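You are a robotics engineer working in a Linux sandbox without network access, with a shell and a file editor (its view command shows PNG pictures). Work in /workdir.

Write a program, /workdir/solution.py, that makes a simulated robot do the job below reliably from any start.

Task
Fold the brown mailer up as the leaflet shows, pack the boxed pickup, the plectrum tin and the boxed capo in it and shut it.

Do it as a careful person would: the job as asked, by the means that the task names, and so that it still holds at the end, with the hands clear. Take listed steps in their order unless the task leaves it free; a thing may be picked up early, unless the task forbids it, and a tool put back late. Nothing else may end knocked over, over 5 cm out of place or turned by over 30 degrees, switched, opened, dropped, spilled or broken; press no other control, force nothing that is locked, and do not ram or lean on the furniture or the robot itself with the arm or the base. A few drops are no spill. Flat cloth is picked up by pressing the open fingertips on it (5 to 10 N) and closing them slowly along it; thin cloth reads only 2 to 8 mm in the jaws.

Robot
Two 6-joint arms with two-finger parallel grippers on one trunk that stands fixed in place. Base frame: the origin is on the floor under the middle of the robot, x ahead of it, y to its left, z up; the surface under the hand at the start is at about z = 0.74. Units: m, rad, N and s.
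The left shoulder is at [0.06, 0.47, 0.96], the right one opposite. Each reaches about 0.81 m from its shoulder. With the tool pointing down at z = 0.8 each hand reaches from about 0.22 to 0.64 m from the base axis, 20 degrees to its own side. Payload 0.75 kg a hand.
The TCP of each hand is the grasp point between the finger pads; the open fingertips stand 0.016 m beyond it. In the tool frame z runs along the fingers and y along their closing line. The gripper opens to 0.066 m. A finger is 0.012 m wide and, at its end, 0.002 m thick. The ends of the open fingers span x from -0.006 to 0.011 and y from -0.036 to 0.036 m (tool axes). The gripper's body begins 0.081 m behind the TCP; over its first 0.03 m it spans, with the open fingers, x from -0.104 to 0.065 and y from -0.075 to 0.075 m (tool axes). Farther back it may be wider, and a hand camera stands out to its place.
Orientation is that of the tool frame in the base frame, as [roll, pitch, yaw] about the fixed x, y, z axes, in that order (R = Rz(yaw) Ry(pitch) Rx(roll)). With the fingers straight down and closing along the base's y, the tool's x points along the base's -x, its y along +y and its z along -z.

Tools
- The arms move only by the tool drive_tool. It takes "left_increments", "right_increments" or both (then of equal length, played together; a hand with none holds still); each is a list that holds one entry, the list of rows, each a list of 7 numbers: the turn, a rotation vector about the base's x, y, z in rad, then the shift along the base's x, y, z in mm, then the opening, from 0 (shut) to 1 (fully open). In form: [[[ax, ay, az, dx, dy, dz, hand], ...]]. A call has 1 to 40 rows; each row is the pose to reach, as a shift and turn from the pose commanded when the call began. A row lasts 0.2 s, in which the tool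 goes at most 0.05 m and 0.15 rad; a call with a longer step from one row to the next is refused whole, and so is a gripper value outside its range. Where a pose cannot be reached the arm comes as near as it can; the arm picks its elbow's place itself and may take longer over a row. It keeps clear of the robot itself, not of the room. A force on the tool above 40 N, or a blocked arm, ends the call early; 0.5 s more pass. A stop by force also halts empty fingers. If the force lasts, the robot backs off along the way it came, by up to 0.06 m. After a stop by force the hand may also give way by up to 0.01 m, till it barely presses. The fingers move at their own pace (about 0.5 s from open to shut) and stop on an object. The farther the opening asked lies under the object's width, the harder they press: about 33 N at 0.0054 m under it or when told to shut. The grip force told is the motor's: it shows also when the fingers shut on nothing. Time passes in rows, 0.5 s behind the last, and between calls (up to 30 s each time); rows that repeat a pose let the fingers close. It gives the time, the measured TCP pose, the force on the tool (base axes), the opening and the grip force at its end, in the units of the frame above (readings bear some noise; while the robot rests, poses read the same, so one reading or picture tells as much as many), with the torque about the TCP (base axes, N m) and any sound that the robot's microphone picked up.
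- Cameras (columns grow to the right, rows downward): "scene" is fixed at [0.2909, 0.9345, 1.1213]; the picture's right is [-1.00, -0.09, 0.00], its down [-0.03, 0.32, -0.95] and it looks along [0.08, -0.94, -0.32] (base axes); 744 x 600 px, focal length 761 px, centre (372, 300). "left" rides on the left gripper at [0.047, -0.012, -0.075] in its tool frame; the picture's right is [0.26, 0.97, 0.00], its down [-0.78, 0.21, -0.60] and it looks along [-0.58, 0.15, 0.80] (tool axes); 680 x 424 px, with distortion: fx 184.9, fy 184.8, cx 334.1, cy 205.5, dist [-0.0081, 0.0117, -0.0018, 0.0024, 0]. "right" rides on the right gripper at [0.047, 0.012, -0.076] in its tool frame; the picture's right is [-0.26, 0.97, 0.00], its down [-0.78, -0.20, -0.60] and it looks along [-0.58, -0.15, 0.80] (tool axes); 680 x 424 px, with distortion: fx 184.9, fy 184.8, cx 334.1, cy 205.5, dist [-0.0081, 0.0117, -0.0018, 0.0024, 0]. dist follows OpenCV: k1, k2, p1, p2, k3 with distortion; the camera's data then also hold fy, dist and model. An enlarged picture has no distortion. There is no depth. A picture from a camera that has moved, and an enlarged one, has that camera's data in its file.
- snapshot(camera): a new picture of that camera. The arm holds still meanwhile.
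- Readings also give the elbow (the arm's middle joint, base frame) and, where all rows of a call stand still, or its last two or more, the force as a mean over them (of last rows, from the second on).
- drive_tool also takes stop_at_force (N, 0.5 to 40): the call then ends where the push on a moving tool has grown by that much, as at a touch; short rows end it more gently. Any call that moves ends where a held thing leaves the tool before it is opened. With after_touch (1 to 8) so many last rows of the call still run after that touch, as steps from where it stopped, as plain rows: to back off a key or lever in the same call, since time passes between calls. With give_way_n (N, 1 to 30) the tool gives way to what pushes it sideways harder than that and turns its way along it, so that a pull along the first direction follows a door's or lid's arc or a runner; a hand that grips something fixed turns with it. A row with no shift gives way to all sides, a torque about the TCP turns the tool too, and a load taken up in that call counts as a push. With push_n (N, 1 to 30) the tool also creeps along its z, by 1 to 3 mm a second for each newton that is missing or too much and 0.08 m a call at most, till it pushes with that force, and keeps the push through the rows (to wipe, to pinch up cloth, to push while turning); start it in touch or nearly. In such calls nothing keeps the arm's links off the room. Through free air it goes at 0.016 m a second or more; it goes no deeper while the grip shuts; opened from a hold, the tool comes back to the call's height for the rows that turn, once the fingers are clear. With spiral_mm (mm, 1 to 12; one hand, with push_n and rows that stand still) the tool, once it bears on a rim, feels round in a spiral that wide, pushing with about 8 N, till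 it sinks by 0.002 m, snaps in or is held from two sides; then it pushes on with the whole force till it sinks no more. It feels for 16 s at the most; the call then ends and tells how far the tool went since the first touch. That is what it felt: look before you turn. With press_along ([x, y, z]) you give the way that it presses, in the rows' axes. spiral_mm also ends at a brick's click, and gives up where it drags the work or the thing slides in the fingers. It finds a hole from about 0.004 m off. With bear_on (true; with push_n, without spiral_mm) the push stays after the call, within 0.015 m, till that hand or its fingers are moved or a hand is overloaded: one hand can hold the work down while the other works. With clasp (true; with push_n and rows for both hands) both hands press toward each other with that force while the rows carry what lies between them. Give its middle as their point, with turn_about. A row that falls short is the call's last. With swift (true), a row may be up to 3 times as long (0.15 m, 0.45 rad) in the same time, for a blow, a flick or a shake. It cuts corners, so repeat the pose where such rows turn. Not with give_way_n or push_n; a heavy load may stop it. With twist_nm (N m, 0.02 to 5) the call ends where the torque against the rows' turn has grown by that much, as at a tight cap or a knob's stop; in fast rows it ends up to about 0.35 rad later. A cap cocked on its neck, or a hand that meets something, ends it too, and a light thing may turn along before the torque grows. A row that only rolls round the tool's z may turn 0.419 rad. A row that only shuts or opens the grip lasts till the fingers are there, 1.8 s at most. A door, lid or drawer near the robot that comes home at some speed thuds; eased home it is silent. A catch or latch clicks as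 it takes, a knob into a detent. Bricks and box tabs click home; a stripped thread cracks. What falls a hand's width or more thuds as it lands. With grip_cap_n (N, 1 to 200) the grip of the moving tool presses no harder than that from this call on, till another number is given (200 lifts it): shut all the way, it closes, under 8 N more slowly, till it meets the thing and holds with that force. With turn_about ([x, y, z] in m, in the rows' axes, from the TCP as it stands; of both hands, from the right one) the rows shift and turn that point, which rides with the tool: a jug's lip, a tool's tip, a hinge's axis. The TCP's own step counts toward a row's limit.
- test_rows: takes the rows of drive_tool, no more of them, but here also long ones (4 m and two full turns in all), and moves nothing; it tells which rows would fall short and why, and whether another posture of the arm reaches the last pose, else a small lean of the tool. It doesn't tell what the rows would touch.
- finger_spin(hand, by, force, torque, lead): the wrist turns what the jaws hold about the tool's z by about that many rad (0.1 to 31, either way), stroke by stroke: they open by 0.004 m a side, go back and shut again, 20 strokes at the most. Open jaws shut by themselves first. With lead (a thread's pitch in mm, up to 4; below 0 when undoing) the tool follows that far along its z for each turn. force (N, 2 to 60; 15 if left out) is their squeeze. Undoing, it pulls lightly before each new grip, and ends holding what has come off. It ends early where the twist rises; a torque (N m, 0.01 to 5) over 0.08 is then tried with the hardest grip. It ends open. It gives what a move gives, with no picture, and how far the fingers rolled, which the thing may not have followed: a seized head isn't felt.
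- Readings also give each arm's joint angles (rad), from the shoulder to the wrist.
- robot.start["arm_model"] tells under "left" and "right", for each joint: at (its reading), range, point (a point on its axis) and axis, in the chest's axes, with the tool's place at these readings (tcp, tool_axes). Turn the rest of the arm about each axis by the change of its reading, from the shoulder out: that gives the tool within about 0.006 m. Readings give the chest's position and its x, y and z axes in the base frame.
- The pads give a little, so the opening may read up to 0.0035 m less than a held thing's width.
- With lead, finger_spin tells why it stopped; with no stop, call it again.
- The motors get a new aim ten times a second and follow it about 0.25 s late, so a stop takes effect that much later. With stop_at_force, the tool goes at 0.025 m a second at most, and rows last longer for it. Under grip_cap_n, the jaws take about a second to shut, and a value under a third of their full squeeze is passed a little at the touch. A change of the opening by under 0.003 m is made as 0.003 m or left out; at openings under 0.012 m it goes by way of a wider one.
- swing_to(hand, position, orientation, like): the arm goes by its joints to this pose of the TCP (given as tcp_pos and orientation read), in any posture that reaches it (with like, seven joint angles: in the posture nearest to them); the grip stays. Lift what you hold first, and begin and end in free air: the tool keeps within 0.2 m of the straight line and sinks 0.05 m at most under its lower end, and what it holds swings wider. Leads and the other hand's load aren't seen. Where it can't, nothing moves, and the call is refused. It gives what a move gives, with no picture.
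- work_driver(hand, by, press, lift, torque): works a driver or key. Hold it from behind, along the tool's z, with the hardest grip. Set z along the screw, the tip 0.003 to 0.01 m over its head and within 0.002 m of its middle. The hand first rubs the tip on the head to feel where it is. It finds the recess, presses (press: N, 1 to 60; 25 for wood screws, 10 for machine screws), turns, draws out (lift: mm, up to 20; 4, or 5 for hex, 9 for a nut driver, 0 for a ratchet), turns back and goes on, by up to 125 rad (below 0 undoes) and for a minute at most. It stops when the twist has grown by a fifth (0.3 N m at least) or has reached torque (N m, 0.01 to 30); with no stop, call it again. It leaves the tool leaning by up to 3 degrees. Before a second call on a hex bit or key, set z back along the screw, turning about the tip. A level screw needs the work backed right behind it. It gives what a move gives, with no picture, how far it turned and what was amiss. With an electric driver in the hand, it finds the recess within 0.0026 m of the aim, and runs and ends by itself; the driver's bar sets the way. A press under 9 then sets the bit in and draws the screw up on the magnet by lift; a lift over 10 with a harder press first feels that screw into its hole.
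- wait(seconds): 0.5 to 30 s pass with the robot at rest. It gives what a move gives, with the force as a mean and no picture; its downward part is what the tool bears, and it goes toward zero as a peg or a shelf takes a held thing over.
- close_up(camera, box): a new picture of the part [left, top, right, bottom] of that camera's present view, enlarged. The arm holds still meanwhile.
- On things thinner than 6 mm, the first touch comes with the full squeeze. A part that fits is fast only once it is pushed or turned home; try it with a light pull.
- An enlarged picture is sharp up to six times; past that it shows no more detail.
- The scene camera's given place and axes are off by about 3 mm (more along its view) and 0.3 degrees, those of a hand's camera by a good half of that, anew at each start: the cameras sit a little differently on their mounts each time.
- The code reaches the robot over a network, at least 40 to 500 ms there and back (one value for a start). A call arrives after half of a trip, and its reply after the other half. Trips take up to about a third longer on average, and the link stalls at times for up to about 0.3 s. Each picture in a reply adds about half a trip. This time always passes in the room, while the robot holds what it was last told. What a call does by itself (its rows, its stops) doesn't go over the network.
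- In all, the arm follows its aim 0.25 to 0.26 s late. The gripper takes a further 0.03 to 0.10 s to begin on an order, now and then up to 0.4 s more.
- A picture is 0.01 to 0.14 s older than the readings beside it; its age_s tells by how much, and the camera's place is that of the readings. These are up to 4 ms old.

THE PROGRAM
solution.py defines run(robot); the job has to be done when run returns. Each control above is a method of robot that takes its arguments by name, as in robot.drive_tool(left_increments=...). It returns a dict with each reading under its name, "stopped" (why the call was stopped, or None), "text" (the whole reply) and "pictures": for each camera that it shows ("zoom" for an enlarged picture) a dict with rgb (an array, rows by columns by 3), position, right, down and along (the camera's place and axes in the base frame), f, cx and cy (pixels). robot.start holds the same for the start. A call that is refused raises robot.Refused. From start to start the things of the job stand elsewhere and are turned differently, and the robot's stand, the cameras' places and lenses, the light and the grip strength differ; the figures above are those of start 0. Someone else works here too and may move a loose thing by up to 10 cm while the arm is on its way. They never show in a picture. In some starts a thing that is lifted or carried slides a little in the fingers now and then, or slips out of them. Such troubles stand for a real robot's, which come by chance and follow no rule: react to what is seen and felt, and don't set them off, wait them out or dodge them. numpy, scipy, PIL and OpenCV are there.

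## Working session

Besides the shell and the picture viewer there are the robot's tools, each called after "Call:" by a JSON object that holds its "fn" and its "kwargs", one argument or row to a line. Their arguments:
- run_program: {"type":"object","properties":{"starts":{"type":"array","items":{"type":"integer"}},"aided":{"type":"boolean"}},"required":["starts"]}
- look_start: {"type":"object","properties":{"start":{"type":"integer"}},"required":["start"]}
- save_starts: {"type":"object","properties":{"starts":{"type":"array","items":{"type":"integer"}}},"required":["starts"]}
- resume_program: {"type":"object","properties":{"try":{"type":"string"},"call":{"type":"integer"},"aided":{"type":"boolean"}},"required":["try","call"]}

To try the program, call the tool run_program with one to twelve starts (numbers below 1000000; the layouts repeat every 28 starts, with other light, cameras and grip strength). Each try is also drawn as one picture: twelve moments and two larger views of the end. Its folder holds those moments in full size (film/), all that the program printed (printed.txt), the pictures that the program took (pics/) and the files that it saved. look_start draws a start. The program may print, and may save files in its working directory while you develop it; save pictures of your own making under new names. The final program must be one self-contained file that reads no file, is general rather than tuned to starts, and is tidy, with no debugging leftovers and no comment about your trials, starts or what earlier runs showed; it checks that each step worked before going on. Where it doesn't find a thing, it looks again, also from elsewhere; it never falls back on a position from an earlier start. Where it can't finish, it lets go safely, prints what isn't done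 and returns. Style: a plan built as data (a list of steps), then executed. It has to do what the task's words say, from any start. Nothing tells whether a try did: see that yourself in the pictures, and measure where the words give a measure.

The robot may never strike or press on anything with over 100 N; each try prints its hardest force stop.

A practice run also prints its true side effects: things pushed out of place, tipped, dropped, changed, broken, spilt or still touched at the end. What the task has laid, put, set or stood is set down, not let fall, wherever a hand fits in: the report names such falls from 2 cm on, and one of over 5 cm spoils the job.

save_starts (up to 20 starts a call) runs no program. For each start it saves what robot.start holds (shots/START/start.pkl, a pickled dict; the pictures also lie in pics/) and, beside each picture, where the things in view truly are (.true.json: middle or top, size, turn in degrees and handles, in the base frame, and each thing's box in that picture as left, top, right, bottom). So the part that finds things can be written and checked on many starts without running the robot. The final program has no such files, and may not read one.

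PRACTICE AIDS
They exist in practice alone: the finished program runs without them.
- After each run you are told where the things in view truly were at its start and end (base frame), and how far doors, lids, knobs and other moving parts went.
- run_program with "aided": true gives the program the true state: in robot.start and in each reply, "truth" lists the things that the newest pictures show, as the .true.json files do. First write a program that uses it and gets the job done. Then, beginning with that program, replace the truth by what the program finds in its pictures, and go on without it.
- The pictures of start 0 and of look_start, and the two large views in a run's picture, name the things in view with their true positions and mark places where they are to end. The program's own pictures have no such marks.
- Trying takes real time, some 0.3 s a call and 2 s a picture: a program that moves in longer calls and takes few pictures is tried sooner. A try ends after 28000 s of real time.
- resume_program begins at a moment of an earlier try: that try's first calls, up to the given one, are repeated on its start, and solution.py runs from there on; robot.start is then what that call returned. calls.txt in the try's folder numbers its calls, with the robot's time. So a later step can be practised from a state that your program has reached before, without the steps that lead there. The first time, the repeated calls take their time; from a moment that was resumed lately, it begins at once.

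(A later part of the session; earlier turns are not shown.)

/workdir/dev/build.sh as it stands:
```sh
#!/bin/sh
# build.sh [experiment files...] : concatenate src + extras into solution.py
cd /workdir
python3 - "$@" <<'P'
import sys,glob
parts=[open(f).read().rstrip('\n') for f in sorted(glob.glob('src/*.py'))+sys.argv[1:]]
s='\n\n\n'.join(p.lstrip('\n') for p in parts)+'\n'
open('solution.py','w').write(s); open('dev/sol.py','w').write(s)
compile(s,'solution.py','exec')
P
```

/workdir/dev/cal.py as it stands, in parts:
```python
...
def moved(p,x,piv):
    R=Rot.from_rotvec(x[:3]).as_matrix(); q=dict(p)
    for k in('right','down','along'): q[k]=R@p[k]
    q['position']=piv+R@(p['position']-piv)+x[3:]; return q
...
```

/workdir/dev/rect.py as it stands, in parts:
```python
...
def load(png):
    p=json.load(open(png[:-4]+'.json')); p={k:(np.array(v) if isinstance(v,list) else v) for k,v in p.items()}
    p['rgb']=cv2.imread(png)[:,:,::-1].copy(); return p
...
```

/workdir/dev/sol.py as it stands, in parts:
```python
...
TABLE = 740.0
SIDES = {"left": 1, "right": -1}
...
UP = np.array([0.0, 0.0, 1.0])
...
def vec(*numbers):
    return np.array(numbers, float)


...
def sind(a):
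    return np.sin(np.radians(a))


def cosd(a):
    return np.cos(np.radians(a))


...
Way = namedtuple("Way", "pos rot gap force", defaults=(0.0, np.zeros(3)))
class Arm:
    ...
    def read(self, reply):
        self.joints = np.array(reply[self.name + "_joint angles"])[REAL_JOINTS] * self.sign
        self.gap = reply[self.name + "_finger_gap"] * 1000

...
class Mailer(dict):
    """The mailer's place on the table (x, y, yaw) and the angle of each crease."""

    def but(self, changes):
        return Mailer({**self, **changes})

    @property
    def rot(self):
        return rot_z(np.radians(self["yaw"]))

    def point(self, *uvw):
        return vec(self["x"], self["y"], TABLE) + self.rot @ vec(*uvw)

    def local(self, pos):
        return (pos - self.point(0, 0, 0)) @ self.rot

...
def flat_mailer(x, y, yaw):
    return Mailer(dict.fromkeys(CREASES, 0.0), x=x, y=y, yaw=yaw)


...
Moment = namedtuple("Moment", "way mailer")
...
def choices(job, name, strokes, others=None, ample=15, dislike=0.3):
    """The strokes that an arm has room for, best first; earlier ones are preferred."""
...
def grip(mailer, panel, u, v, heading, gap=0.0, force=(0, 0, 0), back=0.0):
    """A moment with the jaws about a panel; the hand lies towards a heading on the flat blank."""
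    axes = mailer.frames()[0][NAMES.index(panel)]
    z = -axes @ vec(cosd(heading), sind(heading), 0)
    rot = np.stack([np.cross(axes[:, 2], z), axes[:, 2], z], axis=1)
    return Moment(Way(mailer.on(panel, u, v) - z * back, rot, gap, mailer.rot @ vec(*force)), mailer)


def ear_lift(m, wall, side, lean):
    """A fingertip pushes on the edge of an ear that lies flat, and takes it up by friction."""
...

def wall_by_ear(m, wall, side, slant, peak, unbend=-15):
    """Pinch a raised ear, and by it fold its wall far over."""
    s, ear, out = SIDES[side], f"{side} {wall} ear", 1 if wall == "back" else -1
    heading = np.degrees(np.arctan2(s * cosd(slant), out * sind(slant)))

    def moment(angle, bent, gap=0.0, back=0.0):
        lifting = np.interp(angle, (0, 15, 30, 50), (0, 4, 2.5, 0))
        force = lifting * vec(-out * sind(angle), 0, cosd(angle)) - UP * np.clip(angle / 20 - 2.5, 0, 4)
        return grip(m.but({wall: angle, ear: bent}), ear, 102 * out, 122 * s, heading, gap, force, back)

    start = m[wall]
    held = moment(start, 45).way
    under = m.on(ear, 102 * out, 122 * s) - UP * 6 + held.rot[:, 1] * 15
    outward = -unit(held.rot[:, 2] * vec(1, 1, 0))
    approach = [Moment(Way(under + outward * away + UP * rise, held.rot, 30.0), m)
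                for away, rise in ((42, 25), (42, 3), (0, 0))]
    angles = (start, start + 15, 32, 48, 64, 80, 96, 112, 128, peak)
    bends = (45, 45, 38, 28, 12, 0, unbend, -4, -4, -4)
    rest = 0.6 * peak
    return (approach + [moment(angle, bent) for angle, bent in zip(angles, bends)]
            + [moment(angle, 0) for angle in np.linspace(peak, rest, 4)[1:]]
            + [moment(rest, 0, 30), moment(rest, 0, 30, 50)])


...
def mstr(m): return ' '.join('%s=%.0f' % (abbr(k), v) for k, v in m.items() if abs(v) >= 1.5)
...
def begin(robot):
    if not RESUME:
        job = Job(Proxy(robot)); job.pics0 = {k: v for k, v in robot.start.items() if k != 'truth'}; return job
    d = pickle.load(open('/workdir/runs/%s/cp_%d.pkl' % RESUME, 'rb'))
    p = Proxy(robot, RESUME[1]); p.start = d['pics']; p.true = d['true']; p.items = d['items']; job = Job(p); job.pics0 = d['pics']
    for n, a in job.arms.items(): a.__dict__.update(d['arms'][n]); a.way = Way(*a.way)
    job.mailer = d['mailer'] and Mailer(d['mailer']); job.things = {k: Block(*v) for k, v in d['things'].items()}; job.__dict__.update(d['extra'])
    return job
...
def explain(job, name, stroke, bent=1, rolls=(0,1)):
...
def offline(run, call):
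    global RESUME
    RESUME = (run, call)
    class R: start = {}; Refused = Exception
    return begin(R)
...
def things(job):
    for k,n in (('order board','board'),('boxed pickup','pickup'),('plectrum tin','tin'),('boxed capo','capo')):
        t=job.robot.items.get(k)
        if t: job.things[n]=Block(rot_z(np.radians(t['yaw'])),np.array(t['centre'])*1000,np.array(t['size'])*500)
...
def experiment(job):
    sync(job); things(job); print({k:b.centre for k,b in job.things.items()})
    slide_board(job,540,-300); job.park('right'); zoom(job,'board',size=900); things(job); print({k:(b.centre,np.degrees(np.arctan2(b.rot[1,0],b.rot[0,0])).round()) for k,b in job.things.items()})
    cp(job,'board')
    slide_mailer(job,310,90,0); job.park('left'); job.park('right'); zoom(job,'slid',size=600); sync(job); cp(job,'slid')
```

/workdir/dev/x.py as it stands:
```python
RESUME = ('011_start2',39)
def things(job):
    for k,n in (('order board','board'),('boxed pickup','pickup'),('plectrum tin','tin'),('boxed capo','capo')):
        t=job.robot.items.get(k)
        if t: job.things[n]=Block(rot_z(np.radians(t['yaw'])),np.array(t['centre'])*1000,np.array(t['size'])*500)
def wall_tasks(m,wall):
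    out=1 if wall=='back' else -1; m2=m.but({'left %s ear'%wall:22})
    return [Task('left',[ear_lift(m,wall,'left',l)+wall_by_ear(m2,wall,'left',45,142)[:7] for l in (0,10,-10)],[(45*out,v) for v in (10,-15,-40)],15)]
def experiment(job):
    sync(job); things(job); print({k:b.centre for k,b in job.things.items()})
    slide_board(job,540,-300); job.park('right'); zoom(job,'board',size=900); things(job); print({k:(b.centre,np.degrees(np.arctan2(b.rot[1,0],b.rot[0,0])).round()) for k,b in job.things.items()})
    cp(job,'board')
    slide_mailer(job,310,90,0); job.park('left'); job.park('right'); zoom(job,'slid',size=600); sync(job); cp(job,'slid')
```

View /workdir/start0/pics/000_scene.png

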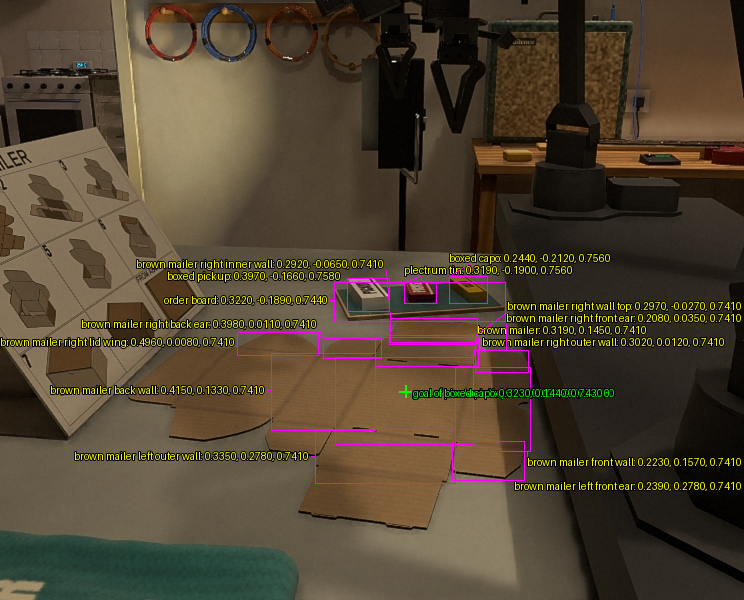

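```bash
cd /workdir; cat dev/lay.py | head -30; python3 - <<'P'
import json,glob,numpy as np
for s in range(28):
    T={}
    for f in glob.glob(f'shots/{s}/**/*.true.json',recursive=True):
        d=json.load(open(f)); d=d if isinstance(d,list) else d.get('things',d)
        for t in d: T[t['name']]=t
    o=[]
    for k in ('brown mailer','order board','boxed pickup','plectrum tin','boxed capo'):
        t=T.get(k)
        o.append('%4.0f %4.0f %4.0f'%(t['centre'][0]*1e3,t['centre'][1]*1e3,t['yaw']) if t else '   -')
    rest=[k for k in T if not k.startswith(('brown','order','boxed','plec','goal'))]
    print(s,' | '.join(o),rest)
print(T.get('order board'))
P
```

```text
import sys,pickle,json; sys.path.insert(0,'dev')
from sol import *
from rect import project
tiles=[];L={}
G=np.stack(np.meshgrid(np.arange(800,100,-4.),np.arange(700,-480,-4.),[740.],indexing='ij'),-1)[:,:,0]
px=lambda P:np.int32(np.c_[(700-P[:,1])/4,(800-P[:,0])/4])
for s in range(28):
    st=pickle.load(open(f'shots/{s}/start.pkl','rb'))
    T={t['name']:t for c in ('scene','left','right') for t in json.load(open(f'shots/{s}/pics/000_{c}.true.json'))['things']}
    ims=[]
    for c in('left','right','scene'):
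        p={k:(np.array(v) if isinstance(v,(list,tuple)) else v) for k,v in st['pictures'][c].items()}
        uv=project(p,G/1000).astype(np.float32); ims.append(cv2.remap(p['rgb'],uv,None,1))
    im=ims[2].copy()
    for o in ims[1::-1]:
        m=o.astype(int).sum(2)>150; im[m]=o[m]
    m=T['brown mailer']; M=flat_mailer(m['centre'][0]*1000,m['centre'][1]*1000,m['yaw']+90); L[s]={'M':dict(M)}
    for n,P in PANELS.items(): cv2.polylines(im,[px(np.array([M.point(*a,0) for a in P.outline]))],True,(255,255,0))
    for n in('order board','boxed pickup','plectrum tin','boxed capo'):
        if n in T:
            t=T[n]; c=np.array(t['centre'])*1000; h=np.array(t['size'])*500; R=rot_z(np.radians(t['yaw'])); L[s][n]=(R,c,h)
            cv2.polylines(im,[px(np.array([c+R@(h*[a,b,0]) for a,b in((1,1),(1,-1),(-1,-1),(-1,1))]))],True,(255,0,255))
    cv2.putText(im,str(s),(3,16),0,.6,(0,255,255),2); tiles.append(np.pad(im,((0,3),(0,3),(0,0))))
tiles+=[tiles[0]*0]*2
cv2.imwrite('dev/m.png',np.vstack([np.hstack(tiles[i:i+6]) for i in range(0,30,6)])[:,:,::-1]); pickle.dump(L,open('dev/layouts.pkl','wb'))
0  319  145  -97 |  322 -189  -73 |  397 -166  -70 |  319 -190  -79 |  244 -212  -68 []
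1  308   75  -69 |  354 -284  -48 |  411 -232  -45 |  351 -287  -54 |  293 -340  -43 []
2  307  152  -79 |    - |  437 -263 -101 |  358 -243 -110 |  282 -224  -99 []
3  316  243  -56 |  377 -195 -109 |  451 -219 -106 |  373 -193 -115 |  299 -169 -104 []
4  324  123 -124 |  362 -234  -89 |  440 -233  -86 |  358 -234  -95 |  280 -235  -84 []
5  316  123 -107 |  426 -236  -99 |  503 -248  -96 |  422 -235 -105 |  345 -222  -94 []
6  335  203  -53 |  421 -134   76 |  345 -115   79 |  425 -134   70 |  501 -153   81 []
7  335  184  -79 |    - |  365 -171  113 |  442 -142  104 |  516 -115  115 []
8  341  294  -80 |    - |  458  -60  -18 |  429 -137  -27 |  402 -210  -16 []
9  285  149  -71 |  390 -242  155 |  357 -312  158 |  392 -238  149 |  424 -167  160 []
10  348  236  -86 |  416 -152   60 |  349 -113   63 |  420 -154   54 |  487 -193   65 []
11  338  235  -77 |  481 -188   54 |  418 -142   57 |  484 -191   48 |  547 -237   59 []
12  349   96  -77 |  467 -209  -70 |  541 -183  -67 |  463 -210  -76 |  390 -237  -65 []
13  284  104  -68 |  348 -289  -32 |  389 -223  -29 |  346 -292  -38 |  304 -358  -27 []
14  338  289  -85 |  312 -144  111 |  239 -172  114 |  316 -143  105 |  389 -116  116 []
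15  299  243 -116 |  411 -179 -156 |  443 -250 -153 |  409 -175 -162 |  377 -104 -151 []
16  336  137  -52 |    - |  547 -245  -87 |  465 -245  -96 |  387 -245  -85 []
17  326   37  -72 |  358 -315  -54 |  421 -270  -51 |  355 -317  -60 |  291 -363  -49 []
18  312  187  -53 |  332 -205   -1 |  333 -127    2 |  332 -209   -7 |  331 -287    4 []
19  404  171  -62 |  430 -199 -101 |  506 -213  -98 |  426 -198 -107 |  349 -184  -96 []
20  383  263  -67 |    - |  329  -97   61 |  398 -140   52 |  465 -181   63 []
21  370  291 -105 |  346 -140 -169 |  361 -217 -166 |  345 -136 -175 |  330  -60 -164 []
22  368  244  -82 |  434 -135 -149 |  474 -202 -146 |  432 -131 -155 |  392  -64 -144 []
23  311  141  -67 |  414 -229  127 |  351 -275  130 |  417 -226  121 |  480 -180  132 []
24  288  138 -105 |  354 -299   99 |  277 -311  102 |  358 -298   93 |  435 -286  104 []
25  294  119 -100 |  315 -288  139 |  264 -347  142 |  318 -285  133 |  369 -226  144 []
26  310   74  -81 |  327 -339 -133 |  385 -392 -130 |  325 -336 -139 |  267 -283 -128 []
27  380  251  -80 |  358 -144 -103 |  434 -161 -100 |  354 -143 -109 |  278 -126  -98 []
{'name': 'order board', 'centre': [0.358, -0.144, 0.744], 'size': [0.13, 0.24, 0.008], 'yaw': -103.0, 'tilt': 0, 'foot_top_z': [0.74, 0.748], 'box': [-46, -59, 138, 129]}
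```

```bash
cd /workdir; python3 dev/lay.py; cat /tmp/t.py; cat dev/p.sh
```

```text
import sys; sys.path.insert(0,'/workdir/dev')
from sol import *
job=offline('011_start2',39); print([job.robot.items[k] for k in ('mailer leaflet','t-shirt')]); print(job.arms['left'].limits)
job.things={}
for wall,Ps in (('back',[(x,y,a) for x in (300,330) for y in (60,120) for a in (-30,-15,0,15,30)]),('front',[(x,y,a) for x in (380,430) for y in (20,80) for a in (-45,-30,-15,0)])):
  for P in Ps:
    m=job.mailer=flat_mailer(*P).but({'back':85*(wall=='front')})
    out=[]
    for sl in (35,45,55):
        c=choices(job,'left',[wall_by_ear(m.but({'left %s ear'%wall:22}),wall,'left',sl,142)],ample=30); out.append('%d: %s'%(sl,' '.join('%.0f%s'%(x.score,'+-'[int(x.start[4]<0)]) for x in c)))
    print(wall,P,out)
#!/bin/sh
# last run's printed
cd /workdir/runs; for d in $(ls -d $(ls | tail -1 | cut -c1-3)_*); do echo "#### $d"; grep -v '^ *$' $d/printed.txt | cut -c1-${1:-200}; done
```

View /workdir/dev/m.png

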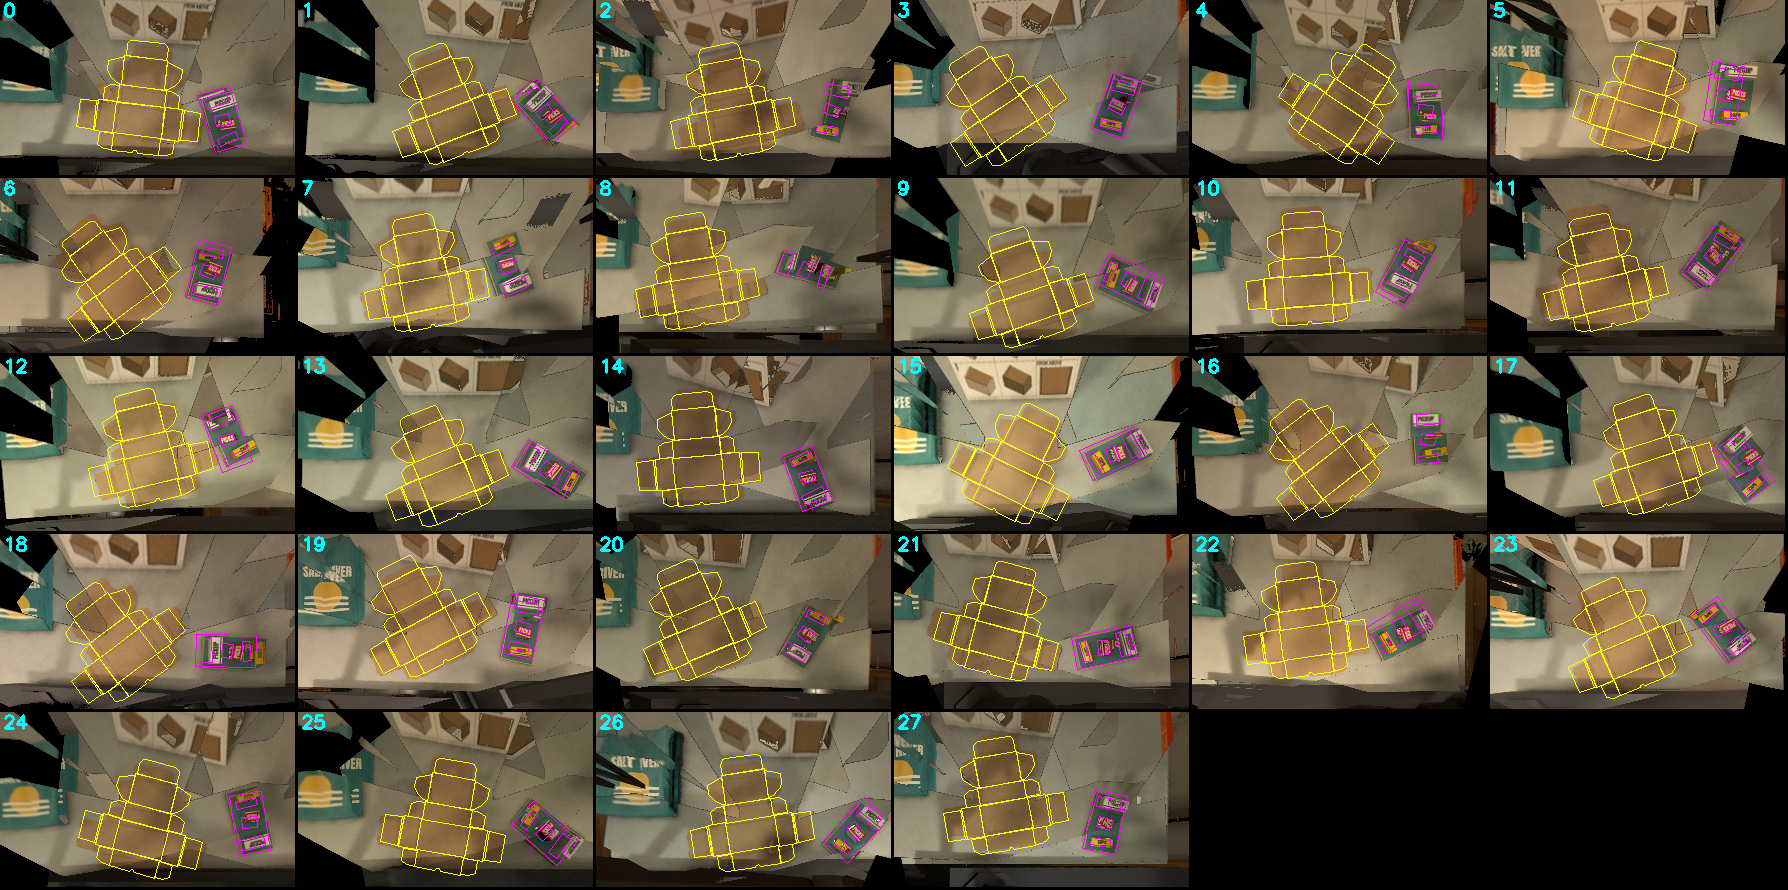

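```bash
cd /workdir; python3 - <<'P'
s=open('dev/hook.py').read()
s=s.replace("for n, a in job.arms.items(): a.__dict__.update(d['arms'][n]); a.way = Way(*a.way)","for n, a in job.arms.items(): a.__dict__.update({k: v for k, v in d['arms'][n].items() if k != 'limits'}); a.way = Way(*a.way)")
open('dev/hook.py','w').write(s)
P
sh dev/build.sh dev/hook.py dev/x.py; cat > /tmp/t.py <<'P'
import sys; sys.path.insert(0,'/workdir/dev')
from sol import *
job=offline('011_start2',39); print(job.arms['left'].limits.round(2).tolist())
job.things={}
for wall,Ps in (('back',[(x,y,a) for x in (315,) for y in (20,90) for a in (-30,-15,0,15,30)]),('front',[(x,y,a) for x in (380,430) for y in (20,80) for a in (-30,-15,0,15)])):
  for P in Ps:
    m=job.mailer=flat_mailer(*P).but({'back':85*(wall=='front')})
    out=[]
    for sl in (35,45,55):
        c=choices(job,'left',[wall_by_ear(m.but({'left %s ear'%wall:22}),wall,'left',sl,142)],ample=30); out.append('%d: %s'%(sl,' '.join('%.0f%s'%(x.score,'+-'[int(x.start[4]<0)]) for x in c)))
    print(wall,P,out)
m=job.mailer=flat_mailer(315,60,0)
explain(job,'left',wall_by_ear(m.but({'left back ear':22}),'back','left',45,142),1)
P
python3 /tmp/t.py
```

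```text
[[-2.99, -1.76, 0.09, -2.99, -1.77, -2.99], [2.99, 1.16, 3.05, 2.99, 2.14, 2.99]]
back (315, 20, -30) ['35: ', '45: ', '55: ']
back (315, 20, -15) ['35: ', '45: ', '55: ']
back (315, 20, 0) ['35: -3-', '45: ', '55: ']
back (315, 20, 15) ['35: ', '45: ', '55: ']
back (315, 20, 30) ['35: ', '45: ', '55: ']
back (315, 90, -30) ['35: ', '45: ', '55: ']
back (315, 90, -15) ['35: ', '45: ', '55: ']
back (315, 90, 0) ['35: -3-', '45: ', '55: ']
back (315, 90, 15) ['35: ', '45: ', '55: ']
back (315, 90, 30) ['35: ', '45: ', '55: ']
front (380, 20, -30) ['35: ', '45: ', '55: ']
front (380, 20, -15) ['35: ', '45: ', '55: ']
front (380, 20, 0) ['35: ', '45: ', '55: ']
front (380, 20, 15) ['35: ', '45: ', '55: ']
front (380, 80, -30) ['35: ', '45: ', '55: ']
front (380, 80, -15) ['35: ', '45: ', '55: ']
front (380, 80, 0) ['35: ', '45: ', '55: ']
front (380, 80, 15) ['35: ', '45: ', '55: ']
front (430, 20, -30) ['35: ', '45: ', '55: ']
front (430, 20, -15) ['35: ', '45: ', '55: ']
front (430, 20, 0) ['35: ', '45: ', '55: ']
front (430, 20, 15) ['35: ', '45: ', '55: ']
front (430, 80, -30) ['35: ', '45: ', '55: ']
front (430, 80, -15) ['35: ', '45: 4+', '55: ']
front (430, 80, 0) ['35: ', '45: ', '55: ']
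front (430, 80, 15) ['35: ', '45: ', '55: ']
 roll
   [136. 134.  41.] [-0.27, 1.15, 0.88, -0.86, 1.81, -2.99] around 57 #27 card 28 #18
   unreach [136.3 133.7  19.1]
   [102. 109.  16.] [-0.34, 1.11, 1.06, -0.88, 1.67, -2.92] around 80 #27 card 3 #18
   [102. 114.  21.] [-0.33, 1.1, 1.08, -0.88, 1.67, -2.92] around 82 #27 card 8 #18
   [ 96. 114.  30.] [-0.35, 0.88, 1.37, -0.82, 1.39, -2.76] around 85 #38 card 22 #22
   [ 87. 116.  37.] [-0.36, 0.7, 1.65, -0.89, 1.11, -2.43] around 85 #38 card 16 #22
   [ 79. 119.  40.] [-0.36, 0.6, 1.85, -1.04, 0.92, -1.99] around 85 #38 card 6 #22
   [ 74. 121.  40.] [-0.33, 0.59, 1.93, -1.2, 0.89, -1.44] around 85 #38 card -7 #22
   [ 69. 122.  41.] [-0.34, 0.56, 2.0, -1.29, 0.84, -1.02] around 85 #38 card -10 #22
   [ 64. 121.  42.] [-0.36, 0.53, 2.02, -1.27, 0.8, -0.67] around 85 #38 card -5 #22
   [ 48. 122.  40.] [-0.45, 0.45, 2.33, -2.09, 0.61, 0.1] around 80 #21 card -10 #22
   [ 38. 122.  34.] [-0.54, 0.49, 2.47, -2.65, 0.78, 0.76] around 61 #21 card -10 #22
   [ 31. 122.  28.] [-0.63, 0.62, 2.53, -2.94, 1.08, 1.12] around 23 #27 card -10 #22
   [ 39. 122.  35.] [-0.53, 0.49, 2.46, -2.62, 0.76, 0.63] around 60 #21 card -10 #22
   [ 52. 122.  41.] [-0.43, 0.45, 2.29, -1.94, 0.61, -0.17] around 85 #38 card -10 #22
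   [ 65. 122.  42.] [-0.36, 0.53, 2.07, -1.38, 0.77, -0.88] around 85 #38 card -10 #22
   [ 65. 122.  42.] [-0.36, 0.53, 2.07, -1.38, 0.77, -0.88] around 85 #38 card -10 #22
   [ 68. 157.  77.] [-0.26, 0.41, 2.11, -1.25, 0.84, -0.96] around 85 #38 card 25 #22
 roll
   unreach [136.3 133.7  41.1]
   unreach [136.3 133.7  19.1]
   [102. 109.  16.] [-0.34, 1.14, 1.01, -0.88, 1.68, 0.2] around 47 #24 card -0 #21
   [102. 114.  21.] [-0.33, 1.12, 1.03, -0.88, 1.69, 0.21] around 48 #24 card 4 #21
   [ 96. 114.  30.] [-0.36, 0.9, 1.33, -0.82, 1.41, 0.37] around 82 #24 card 6 #24
   [ 87. 116.  37.] [-0.37, 0.72, 1.62, -0.88, 1.12, 0.7] around 85 #38 card 1 #24
   [ 79. 119.  40.] [-0.37, 0.61, 1.82, -1.04, 0.93, 1.13] around 85 #38 card -6 #24
   [ 74. 121.  40.] [-0.34, 0.59, 1.91, -1.19, 0.9, 1.67] around 85 #38 card -17 #24
   [ 69. 122.  41.] [-0.35, 0.55, 1.99, -1.28, 0.84, 2.1] around 85 #38 card -19 #24
   [ 64. 121.  42.] [-0.37, 0.52, 2.02, -1.27, 0.8, 2.45] around 85 #38 card -15 #24
   unreach [ 48.1 121.9  39.6]
   [ 38. 122.  34.] [-0.57, 0.48, 2.47, -2.67, 0.77, -2.39] around 57 #18 card -19 #24
   [ 31. 122.  28.] [-0.66, 0.6, 2.54, -2.97, 1.07, -2.02] around 18 #24 card -19 #24
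   [ 39. 122.  35.] [-0.56, 0.47, 2.46, -2.64, 0.75, -2.52] around 57 #18 card -19 #24
   [ 52. 122.  41.] [-0.45, 0.43, 2.29, -1.93, 0.6, 2.94] around 85 #18 card -19 #24
   [ 65. 122.  42.] [-0.37, 0.51, 2.06, -1.37, 0.77, 2.23] around 85 #38 card -19 #24
   [ 65. 122.  42.] [-0.37, 0.51, 2.06, -1.37, 0.77, 2.23] around 85 #38 card -19 #24
   [ 68. 157.  77.] [-0.27, 0.4, 2.1, -1.24, 0.84, 2.16] around 85 #38 card 28 #24
```

```bash
cd /workdir
sed -i 's/slide_mailer(job,310,90,0)/slide_mailer(job,315,100,0)/' dev/x.py; sh dev/build.sh dev/hook.py dev/x.py; cat > /tmp/t.py <<'P'
import sys; sys.path.insert(0,'/workdir/dev')
from sol import *
job=offline('011_start2',39); print(job.robot.items.keys(), mstr(job.mailer)); things(job); print(job.things.keys())
P
python3 /tmp/t.py
```

```text
dict_keys(['boxed pickup', 'brown mailer inside', 'plectrum tin', 'boxed capo', 'order board', 'mailer leaflet', 't-shirt']) x=302 y=154 yaw=11
dict_keys(['board', 'pickup', 'tin', 'capo'])
```

Call:
{"fn": "resume_program", "kwargs": {
  "try": "011_start2",
  "call": 39,
  "aided": true
}}

```text
start 2: the program ran to its end; ended at 148 s after 15 calls; force stops 0; side effects: wj order board was pushed out of place; picture: runs/044_start2/film.png
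truly, at the start (base frame, m): brown mailer middle [0.307, 0.152, 0.741], turned -79.0 degrees; boxed pickup middle [0.437, -0.263, 0.758], turned -101.0 degrees; brown mailer inside top [0.311, 0.153, 0.743], turned -79.0 degrees; plectrum tin middle [0.358, -0.243, 0.756], turned -110.0 degrees; boxed capo middle [0.282, -0.224, 0.756], turned -99.0 degrees; brown mailer back wall middle [0.402, 0.17, 0.741], turned to -0.0 degrees (shut 90.0, open 0.0); brown mailer right outer wall middle [0.331, 0.021, 0.741], turned to 0.0 degrees (shut 90.0, open 0.0); brown mailer right back ear middle [0.423, 0.049, 0.741], turned to 0.0 degrees (shut 90.0, open 0.0); brown mailer right wall top middle [0.338, -0.018, 0.741], turned to 0.0 degrees (shut 90.0, open 0.0); brown mailer front wall middle [0.212, 0.135, 0.741], turned to 0.0 degrees (shut 90.0, open 0.0); brown mailer right front ear middle [0.235, 0.014, 0.741], turned to -0.0 degrees (shut 90.0, open 0.0); brown mailer right inner wall middle [0.345, -0.055, 0.741], turned to 0.0 degrees (shut 90.0, open 0.0); brown mailer lid middle [0.496, 0.188, 0.741], turned to -0.0 degrees (shut 90.0, open 0.0); brown mailer right lid wing middle [0.517, 0.076, 0.741], turned to 0.0 degrees (shut 90.0, open 0.0); brown mailer left outer wall middle [0.282, 0.284, 0.741], turned to 0.0 degrees (shut 90.0, open 0.0); brown mailer left back ear middle [0.378, 0.29, 0.741], turned to 0.0 degrees (shut 90.0, open 0.0)
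truly, at the end (base frame, m): brown mailer middle [0.321, 0.104, 0.742], turned -85.0 degrees; boxed pickup middle [0.606, -0.309, 0.754], turned -102.0 degrees; brown mailer inside top [0.325, 0.104, 0.743], turned -85.0 degrees; plectrum tin middle [0.456, -0.271, 0.756], turned -110.0 degrees; boxed capo middle [0.382, -0.253, 0.756], turned -99.0 degrees
truly, parts that move: brown mailer back wall turns from 90 (shut) to 0 (open) degrees: -0 at the start, -0 to -0 on the way, -0 at the end; brown mailer right outer wall turns from 90 (shut) to 0 (open) degrees: 0 at the start, 0 to 0 on the way, 0 at the end; brown mailer right back ear turns from 90 (shut) to 0 (open) degrees: 0 at the start, 0 to 0 on the way, 0 at the end; brown mailer right wall top turns from 90 (shut) to 0 (open) degrees: 0 at the start, 0 to 0.1 on the way, 0.1 at the end; brown mailer front wall turns from 90 (shut) to 0 (open) degrees: 0 at the start, 0 to 0 on the way, 0 at the end; brown mailer right front ear turns from 90 (shut) to 0 (open) degrees: -0 at the start, -0 to -0 on the way, 0 at the end; brown mailer right inner wall turns from 90 (shut) to 0 (open) degrees: 0 at the start, 0 to 0 on the way, -0 at the end; brown mailer lid turns from 90 (shut) to 0 (open) degrees: -0 at the start, -0 to -0 on the way, 0 at the end
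{'board': array([ 362., -244.,  744.]), 'pickup': array([ 437., -263.,  758.]), 'tin': array([ 358., -243.,  756.]), 'capo': array([ 282., -224.,  756.])}
  44 board T: x=307 y=152 yaw=11
{'board': (array([ 466., -275.,  744.]), np.float64(-104.0)), 'pickup': (array([ 606., -309.,  754.]), np.float64(-102.0)), 'tin': (array([ 456., -271.,  756.]), np.float64(-110.0)), 'capo': (array([ 382., -253.,  756.]), np.float64(-99.0))}
== CP 44 board t=108
  54 slid T: x=321 y=104 yaw=5
== CP 54 slid t=148
```

View /workdir/runs/044_start2/film.png

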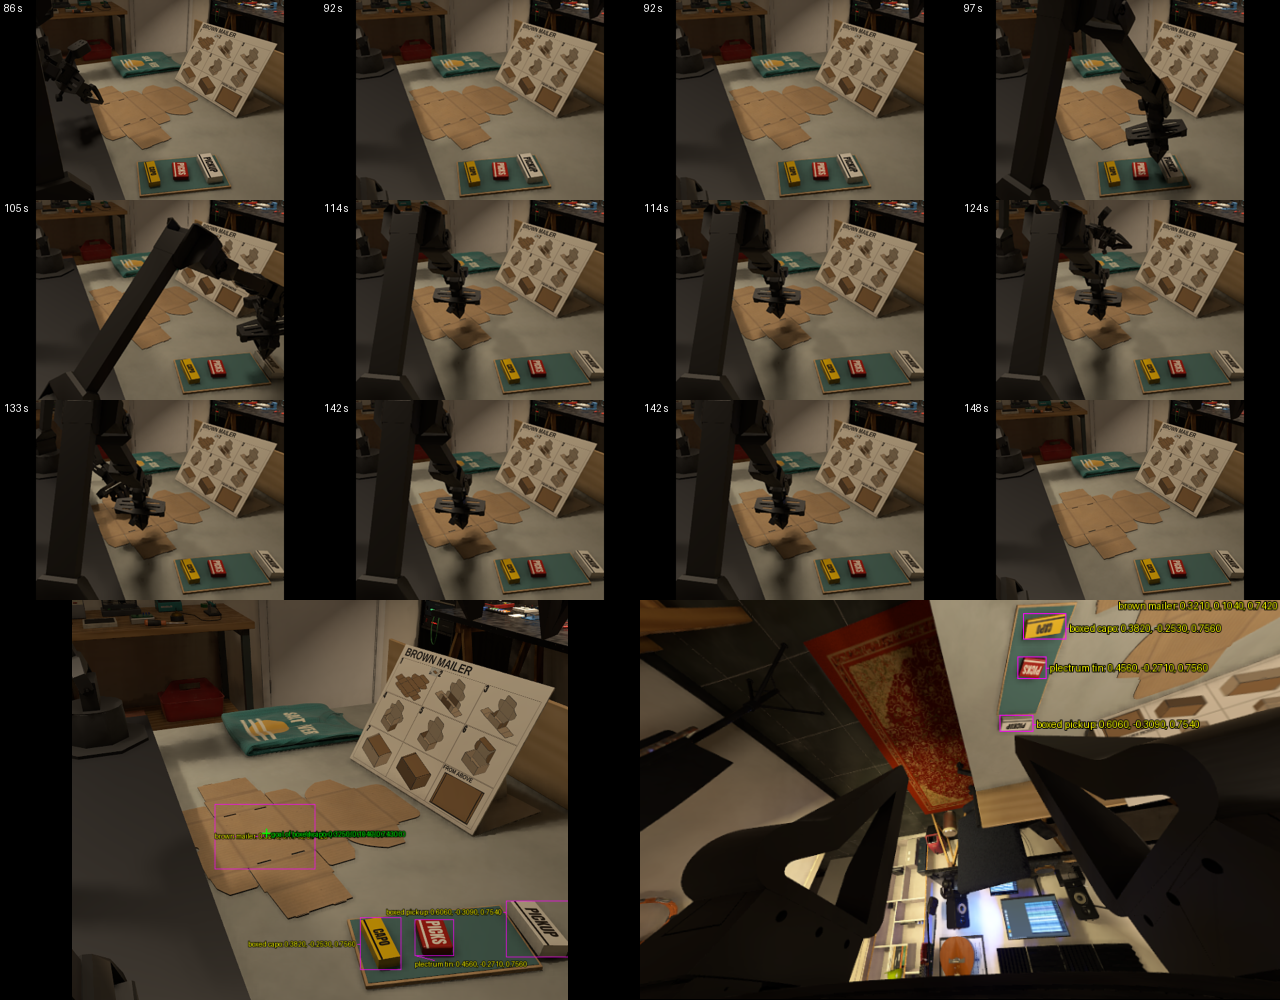

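```bash
cd /workdir
python3 - <<'P'
s=open('/workdir/src/h_fold.py').read()
s=s[:s.index('def wall_by_ear')]+'''def ear_raise(m, wall, side, slant, peak, bends=(45, 35)):
    """Pinch an ear that stands a little off the table, and raise its wall by it."""
    s, ear, out = SIDES[side], f"{side} {wall} ear", 1 if wall == "back" else -1
    heading = np.degrees(np.arctan2(s * cosd(slant), out * sind(slant)))

    def moment(angle, gap=0.0):
        lifting = np.interp(angle, (0, 15, 30, 50), (0, 4, 2.5, 2.5))
        shape = m.but({wall: angle, ear: np.interp(angle, (0, peak), bends)})
        return grip(shape, ear, 106 * out, 120 * s, heading, gap,
                    lifting * vec(-out * sind(angle), 0, cosd(angle)))

    held = moment(m[wall]).way
    under = held.pos + held.rot[:, 1] * 17
    under[2] -= (under - held.rot[:, 1] * 17)[2] - TABLE - 6 - 5 * abs(held.rot[2, 0])
    outward = m.rot @ vec(0, s, 0)
    approach = [Moment(Way(under + outward * away + UP * rise, held.rot, 34.0), m)
                for away, rise in ((42, 25), (42, 2), (8, 0))]
    return approach + [moment(angle) for angle in np.linspace(m[wall], peak, 5)]


def wing_over(m, side, slant, peak):
    """Pinch a wing, and by it fold the back wall far over."""
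    s = SIDES[side]

    def moment(angle, gap=0.0, back=0.0):
        shape = m.but({"back": angle, "lid": 8.0 * (gap == 0) * (angle == peak)})
        return grip(shape, side + " wing", 200, 122 * s, s * (90 - slant), gap, back=back)

    rest = 0.6 * peak
    return ([moment(m["back"], 45, 50), moment(m["back"], 45)]
            + [moment(angle) for angle in np.linspace(m["back"], peak, 6)]
            + [moment(angle) for angle in np.linspace(peak, rest, 4)[1:]]
            + [moment(rest, 45), moment(rest, 45, 50)])
'''
open('/workdir/src/h_fold.py','w').write(s)
P
sh dev/build.sh dev/hook.py dev/x.py; cat > /tmp/t.py <<'P'
import sys; sys.path.insert(0,'/workdir/dev')
from sol import *
job=offline('044_start2',54); print(mstr(job.mailer))
def sc(name,st,others=None): return ' '.join('%.0f%s'%(x.score,'+-'[int(x.start[4]<0)]) for x in choices(job,name,[st],others,ample=30)) or '.'
for wall,Ps in (('back',[(315,100,a) for a in (-10,0,10,20)]),('front',[(x,100,a) for x in (380,420) for a in (-20,-10,0,10)])):
  for P in Ps:
    m=job.mailer=flat_mailer(*P).but({'back':85*(wall=='front')})
    print(wall,P,'lift',[sc('left',ear_lift(m,wall,'left',l)) for l in (-10,0,10)],'raise',[sc('left',ear_raise(m.but({'left %s ear'%wall:22}),wall,'left',sl,55)) for sl in (-20,0,20,40)])
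    if wall=='back':
        for side in SIDES: print('    wing',side,[sc(side,wing_over(m.but({'back':50}),side,sl,142)) for sl in (0,10,20,30,45)])
P
python3 /tmp/t.py
```

```text
x=316 y=106 yaw=5
back (315, 100, -10) lift ['30+ 10+', '30+ 16+', '21+ 19+'] raise ['.', '21+ 18-', '27+ 26+ 26- 23-', '.']
    wing left ['6- 1+', '13+ 10-', '23+ 7-', '23+ -1-', '6+']
    wing right ['.', '.', '.', '.', '.']
back (315, 100, 0) lift ['30+ 24+', '30+ 29+', '16+ 14+'] raise ['.', '21+ 18-', '27+ 26+ 26- 23-', '15+ 13- 10+ 7-']
    wing left ['1+ -1-', '13+ 7-', '.', '.', '.']
    wing right ['-1-', '13+ 6-', '.', '.', '.']
back (315, 100, 10) lift ['30+ 29+', '26+ 25+', '13+ 12+'] raise ['.', '21+ 18-', '27+ 26+ 26- 23-', '15+ 13- 10+ 7-']
    wing left ['.', '.', '.', '.', '.']
    wing right ['2- 1+', '2+ -1-', '.', '.', '.']
back (315, 100, 20) lift ['30+ 29+ -2- -3-', '21+ 20+', '11+ 11+ -1- -2-'] raise ['.', '.', '26+ 23-', '15+ 13- 10+ 7-']
    wing left ['.', '.', '.', '.', '.']
    wing right ['.', '.', '.', '.', '.']
front (380, 100, -20) lift ['7+', '28+', '9+'] raise ['.', '11-', '27+ 2-', '15+']
front (380, 100, -10) lift ['9+ 7+', '23+ 20+', '6+ 4+'] raise ['.', '11-', '27+', '.']
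front (380, 100, 0) lift ['29+ 7+', '19+ 17+', '6+'] raise ['.', '.', '.', '.']
front (380, 100, 10) lift ['28+ 7+ -1- -2-', '17+ 11+', '8+ 3-'] raise ['.', '.', '.', '.']
front (420, 100, -20) lift ['7+', '30+', '15+'] raise ['.', '-0-', '28+ 24-', '15+ 7-']
front (420, 100, -10) lift ['7+ 6+', '28+ 14+', '11+ 9+'] raise ['.', '19-', '27+ 2-', '6+']
front (420, 100, 0) lift ['28+ 7+', '24+ 23+', '9+ 8+'] raise ['.', '12-', '27+', '.']
front (420, 100, 10) lift ['29+ 7+', '21+ 20+', '11+ 2+ -3-'] raise ['.', '.', '2-', '.']
```

```bash
cd /workdir; python3 - <<'P'
s=open('/workdir/src/h_fold.py').read()
s=s[:s.index('def wing_over')]+'''def wing_over(m, side, slant, peak, place):
    """Pinch a wing, draw the blank to a place by it, and fold the back wall far over."""
    s = SIDES[side]

    def moment(angle, gap=0.0, back=0.0):
        share = np.interp(angle, (m["back"], 84), (0, 1))
        shape = m.moved(place, share).but({"back": angle, "lid": 8.0 * (angle == peak)})
        return grip(shape, side + " wing", 200, 122 * s, s * (90 - slant), gap, back=back)

    rest = 0.6 * peak
    return ([moment(m["back"], 45, 50), moment(m["back"], 45)]
            + [moment(angle) for angle in (m["back"], 68, 84, 104, 124, peak, 124, 104, rest)]
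            + [moment(rest, 45), moment(rest, 45, 50)])
'''
open('/workdir/src/h_fold.py','w').write(s)
s=open('/workdir/src/b_model.py').read()
s=s.replace('''    @property
    def rot(self):''','''    def moved(self, place, share=1.0):
        """The mailer when it has gone a share of the way to another place."""
        return self.but({key: self[key] + share * (goal - self[key])
                         for key, goal in zip(("x", "y", "yaw"), place)})

    @property
    def rot(self):''')
open('/workdir/src/b_model.py','w').write(s)
P
sh dev/build.sh dev/hook.py dev/x.py; cat > /tmp/t.py <<'P'
import sys; sys.path.insert(0,'/workdir/dev')
from sol import *
job=offline('044_start2',54); print(mstr(job.mailer))
def sc(name,st,others=None): return ' '.join('%.0f%s'%(x.score,'+-'[int(x.start[4]<0)]) for x in choices(job,name,[st],others,ample=30)) or '.'
for P2 in [(x,100,a) for x in (400,430) for a in (-20,-10,0,10,20)]:
  for P in [(315,100,a) for a in (-8,8)]:
    m=job.mailer=flat_mailer(*P)
    print(P,P2,[sc('right',wing_over(m.but({'back':55}),'right',sl,142,P2)) for sl in (0,10,20,30,45)])
m=job.mailer=flat_mailer(315,100,0)
explain(job,'right',wing_over(m.but({'back':55}),'right',15,142,(420,100,-10)),1)
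P
python3 /tmp/t.py
```

```text
x=316 y=106 yaw=5
(315, 100, -8) (400, 100, -20) ['-0-', '.', '.', '-0-', '.']
(315, 100, 8) (400, 100, -20) ['-1-', '.', '.', '-0-', '.']
(315, 100, -8) (400, 100, -10) ['6-', '15- 10+', '13-', '6-', '.']
(315, 100, 8) (400, 100, -10) ['6-', '13- 9+', '11-', '4-', '.']
(315, 100, -8) (400, 100, 0) ['6-', '15- 10+', '24- 16+', '27- 6+', '.']
(315, 100, 8) (400, 100, 0) ['6- 1+', '13- 12+', '13+ 11-', '6+ 4-', '.']
(315, 100, -8) (400, 100, 10) ['6-', '15- 10+', '24- 23+', '26- 25+', '.']
(315, 100, 8) (400, 100, 10) ['6- 1+', '13+ 13-', '13+ 11-', '7+ 4-', '.']
(315, 100, -8) (400, 100, 20) ['.', '.', '.', '.', '.']
(315, 100, 8) (400, 100, 20) ['.', '.', '.', '.', '.']
(315, 100, -8) (430, 100, -20) ['6-', '14-', '.', '2-', '.']
(315, 100, 8) (430, 100, -20) ['6-', '13-', '.', '2-', '.']
(315, 100, -8) (430, 100, -10) ['6-', '15- 10+', '24- 3+', '20-', '.']
(315, 100, 8) (430, 100, -10) ['6- 1+', '13- 11+', '11- 2+', '4-', '.']
(315, 100, -8) (430, 100, 0) ['6-', '15- 10+', '24- 20+', '27- 17+', '.']
(315, 100, 8) (430, 100, 0) ['6- 1+', '13+ 13-', '13+ 11-', '7+ 4-', '.']
(315, 100, -8) (430, 100, 10) ['-2-', '6+ 6-', '11+ 10-', '13+ 11-', '.']
(315, 100, 8) (430, 100, 10) ['-2-', '6+ 5-', '11+ 10-', '7+ 4-', '.']
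(315, 100, -8) (430, 100, 20) ['.', '.', '.', '.', '.']
(315, 100, 8) (430, 100, 20) ['.', '.', '.', '.', '.']
 roll
   [ 148. -170.  125.] [0.4, 0.82, 1.51, 1.6, 1.23, -1.68] around 81 #22 card 87 #22
   [ 141. -122.  115.] [0.5, 0.88, 1.42, 1.66, 1.16, -1.66] around 85 #38 card 53 #19
   [ 141. -122.  115.] [0.5, 0.88, 1.42, 1.66, 1.16, -1.66] around 85 #38 card 53 #19
   [ 113. -122.  130.] [0.5, 0.78, 1.55, 1.74, 1.05, -1.92] around 85 #38 card 53 #19
   [  76. -122.  139.] [0.53, 0.69, 1.67, 1.91, 0.91, -2.28] around 85 #38 card 53 #20
   [  28. -122.  136.] [0.64, 0.6, 1.9, 2.22, 0.86, -2.88] around 85 #38 card 53 #19
   [ -16. -122.  116.] [0.77, 0.61, 2.05, 2.58, 0.93, 2.79] around 85 #38 card 53 #19
   [ -53. -122.   79.] [0.91, 0.75, 2.11, 2.88, 1.17, 2.15] around 28 #24 card 17 #21
   [ -16. -122.  116.] [0.77, 0.61, 2.05, 2.58, 0.93, 2.79] around 85 #38 card 53 #19
   [  28. -122.  136.] [0.64, 0.6, 1.9, 2.22, 0.86, -2.88] around 85 #38 card 53 #19
   [  73. -122.  139.] [0.54, 0.68, 1.69, 1.93, 0.9, -2.32] around 85 #38 card 53 #19
   [  73. -122.  139.] [0.54, 0.68, 1.69, 1.93, 0.9, -2.32] around 85 #38 card 53 #19
   [  74. -170.  152.] [0.45, 0.59, 1.83, 1.88, 0.97, -2.34] around 85 #38 card 100 #19
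 roll
   [ 148. -170.  125.] [0.4, 0.82, 1.53, 1.61, 1.23, 1.44] around 24 #24 card 44 #24
   [ 141. -122.  115.] [0.5, 0.88, 1.44, 1.67, 1.16, 1.46] around 29 #24 card 34 #24
   [ 141. -122.  115.] [0.5, 0.88, 1.44, 1.67, 1.16, 1.46] around 29 #24 card 34 #24
   [ 113. -122.  130.] [0.5, 0.79, 1.56, 1.75, 1.05, 1.2] around 35 #24 card 40 #22
   [  76. -122.  139.] [0.53, 0.7, 1.68, 1.92, 0.92, 0.84] around 43 #24 card 40 #22
   [  28. -122.  136.] [0.64, 0.62, 1.9, 2.23, 0.87, 0.25] around 34 #24 card 40 #22
   [ -16. -122.  116.] [0.76, 0.63, 2.05, 2.57, 0.95, -0.36] around 25 #24 card 35 #24
   [ -53. -122.   79.] [0.89, 0.77, 2.1, 2.86, 1.18, -0.99] around 9 #24 card 14 #18
   [ -16. -122.  116.] [0.76, 0.63, 2.05, 2.57, 0.95, -0.36] around 25 #24 card 35 #24
   [  28. -122.  136.] [0.64, 0.62, 1.9, 2.23, 0.87, 0.25] around 34 #24 card 40 #22
   [  73. -122.  139.] [0.53, 0.7, 1.69, 1.94, 0.91, 0.8] around 42 #24 card 40 #22
   [  73. -122.  139.] [0.53, 0.7, 1.69, 1.94, 0.91, 0.8] around 42 #24 card 40 #22
   [  74. -170.  152.] [0.44, 0.6, 1.83, 1.89, 0.98, 0.78] around 39 #24 card 61 #24
```

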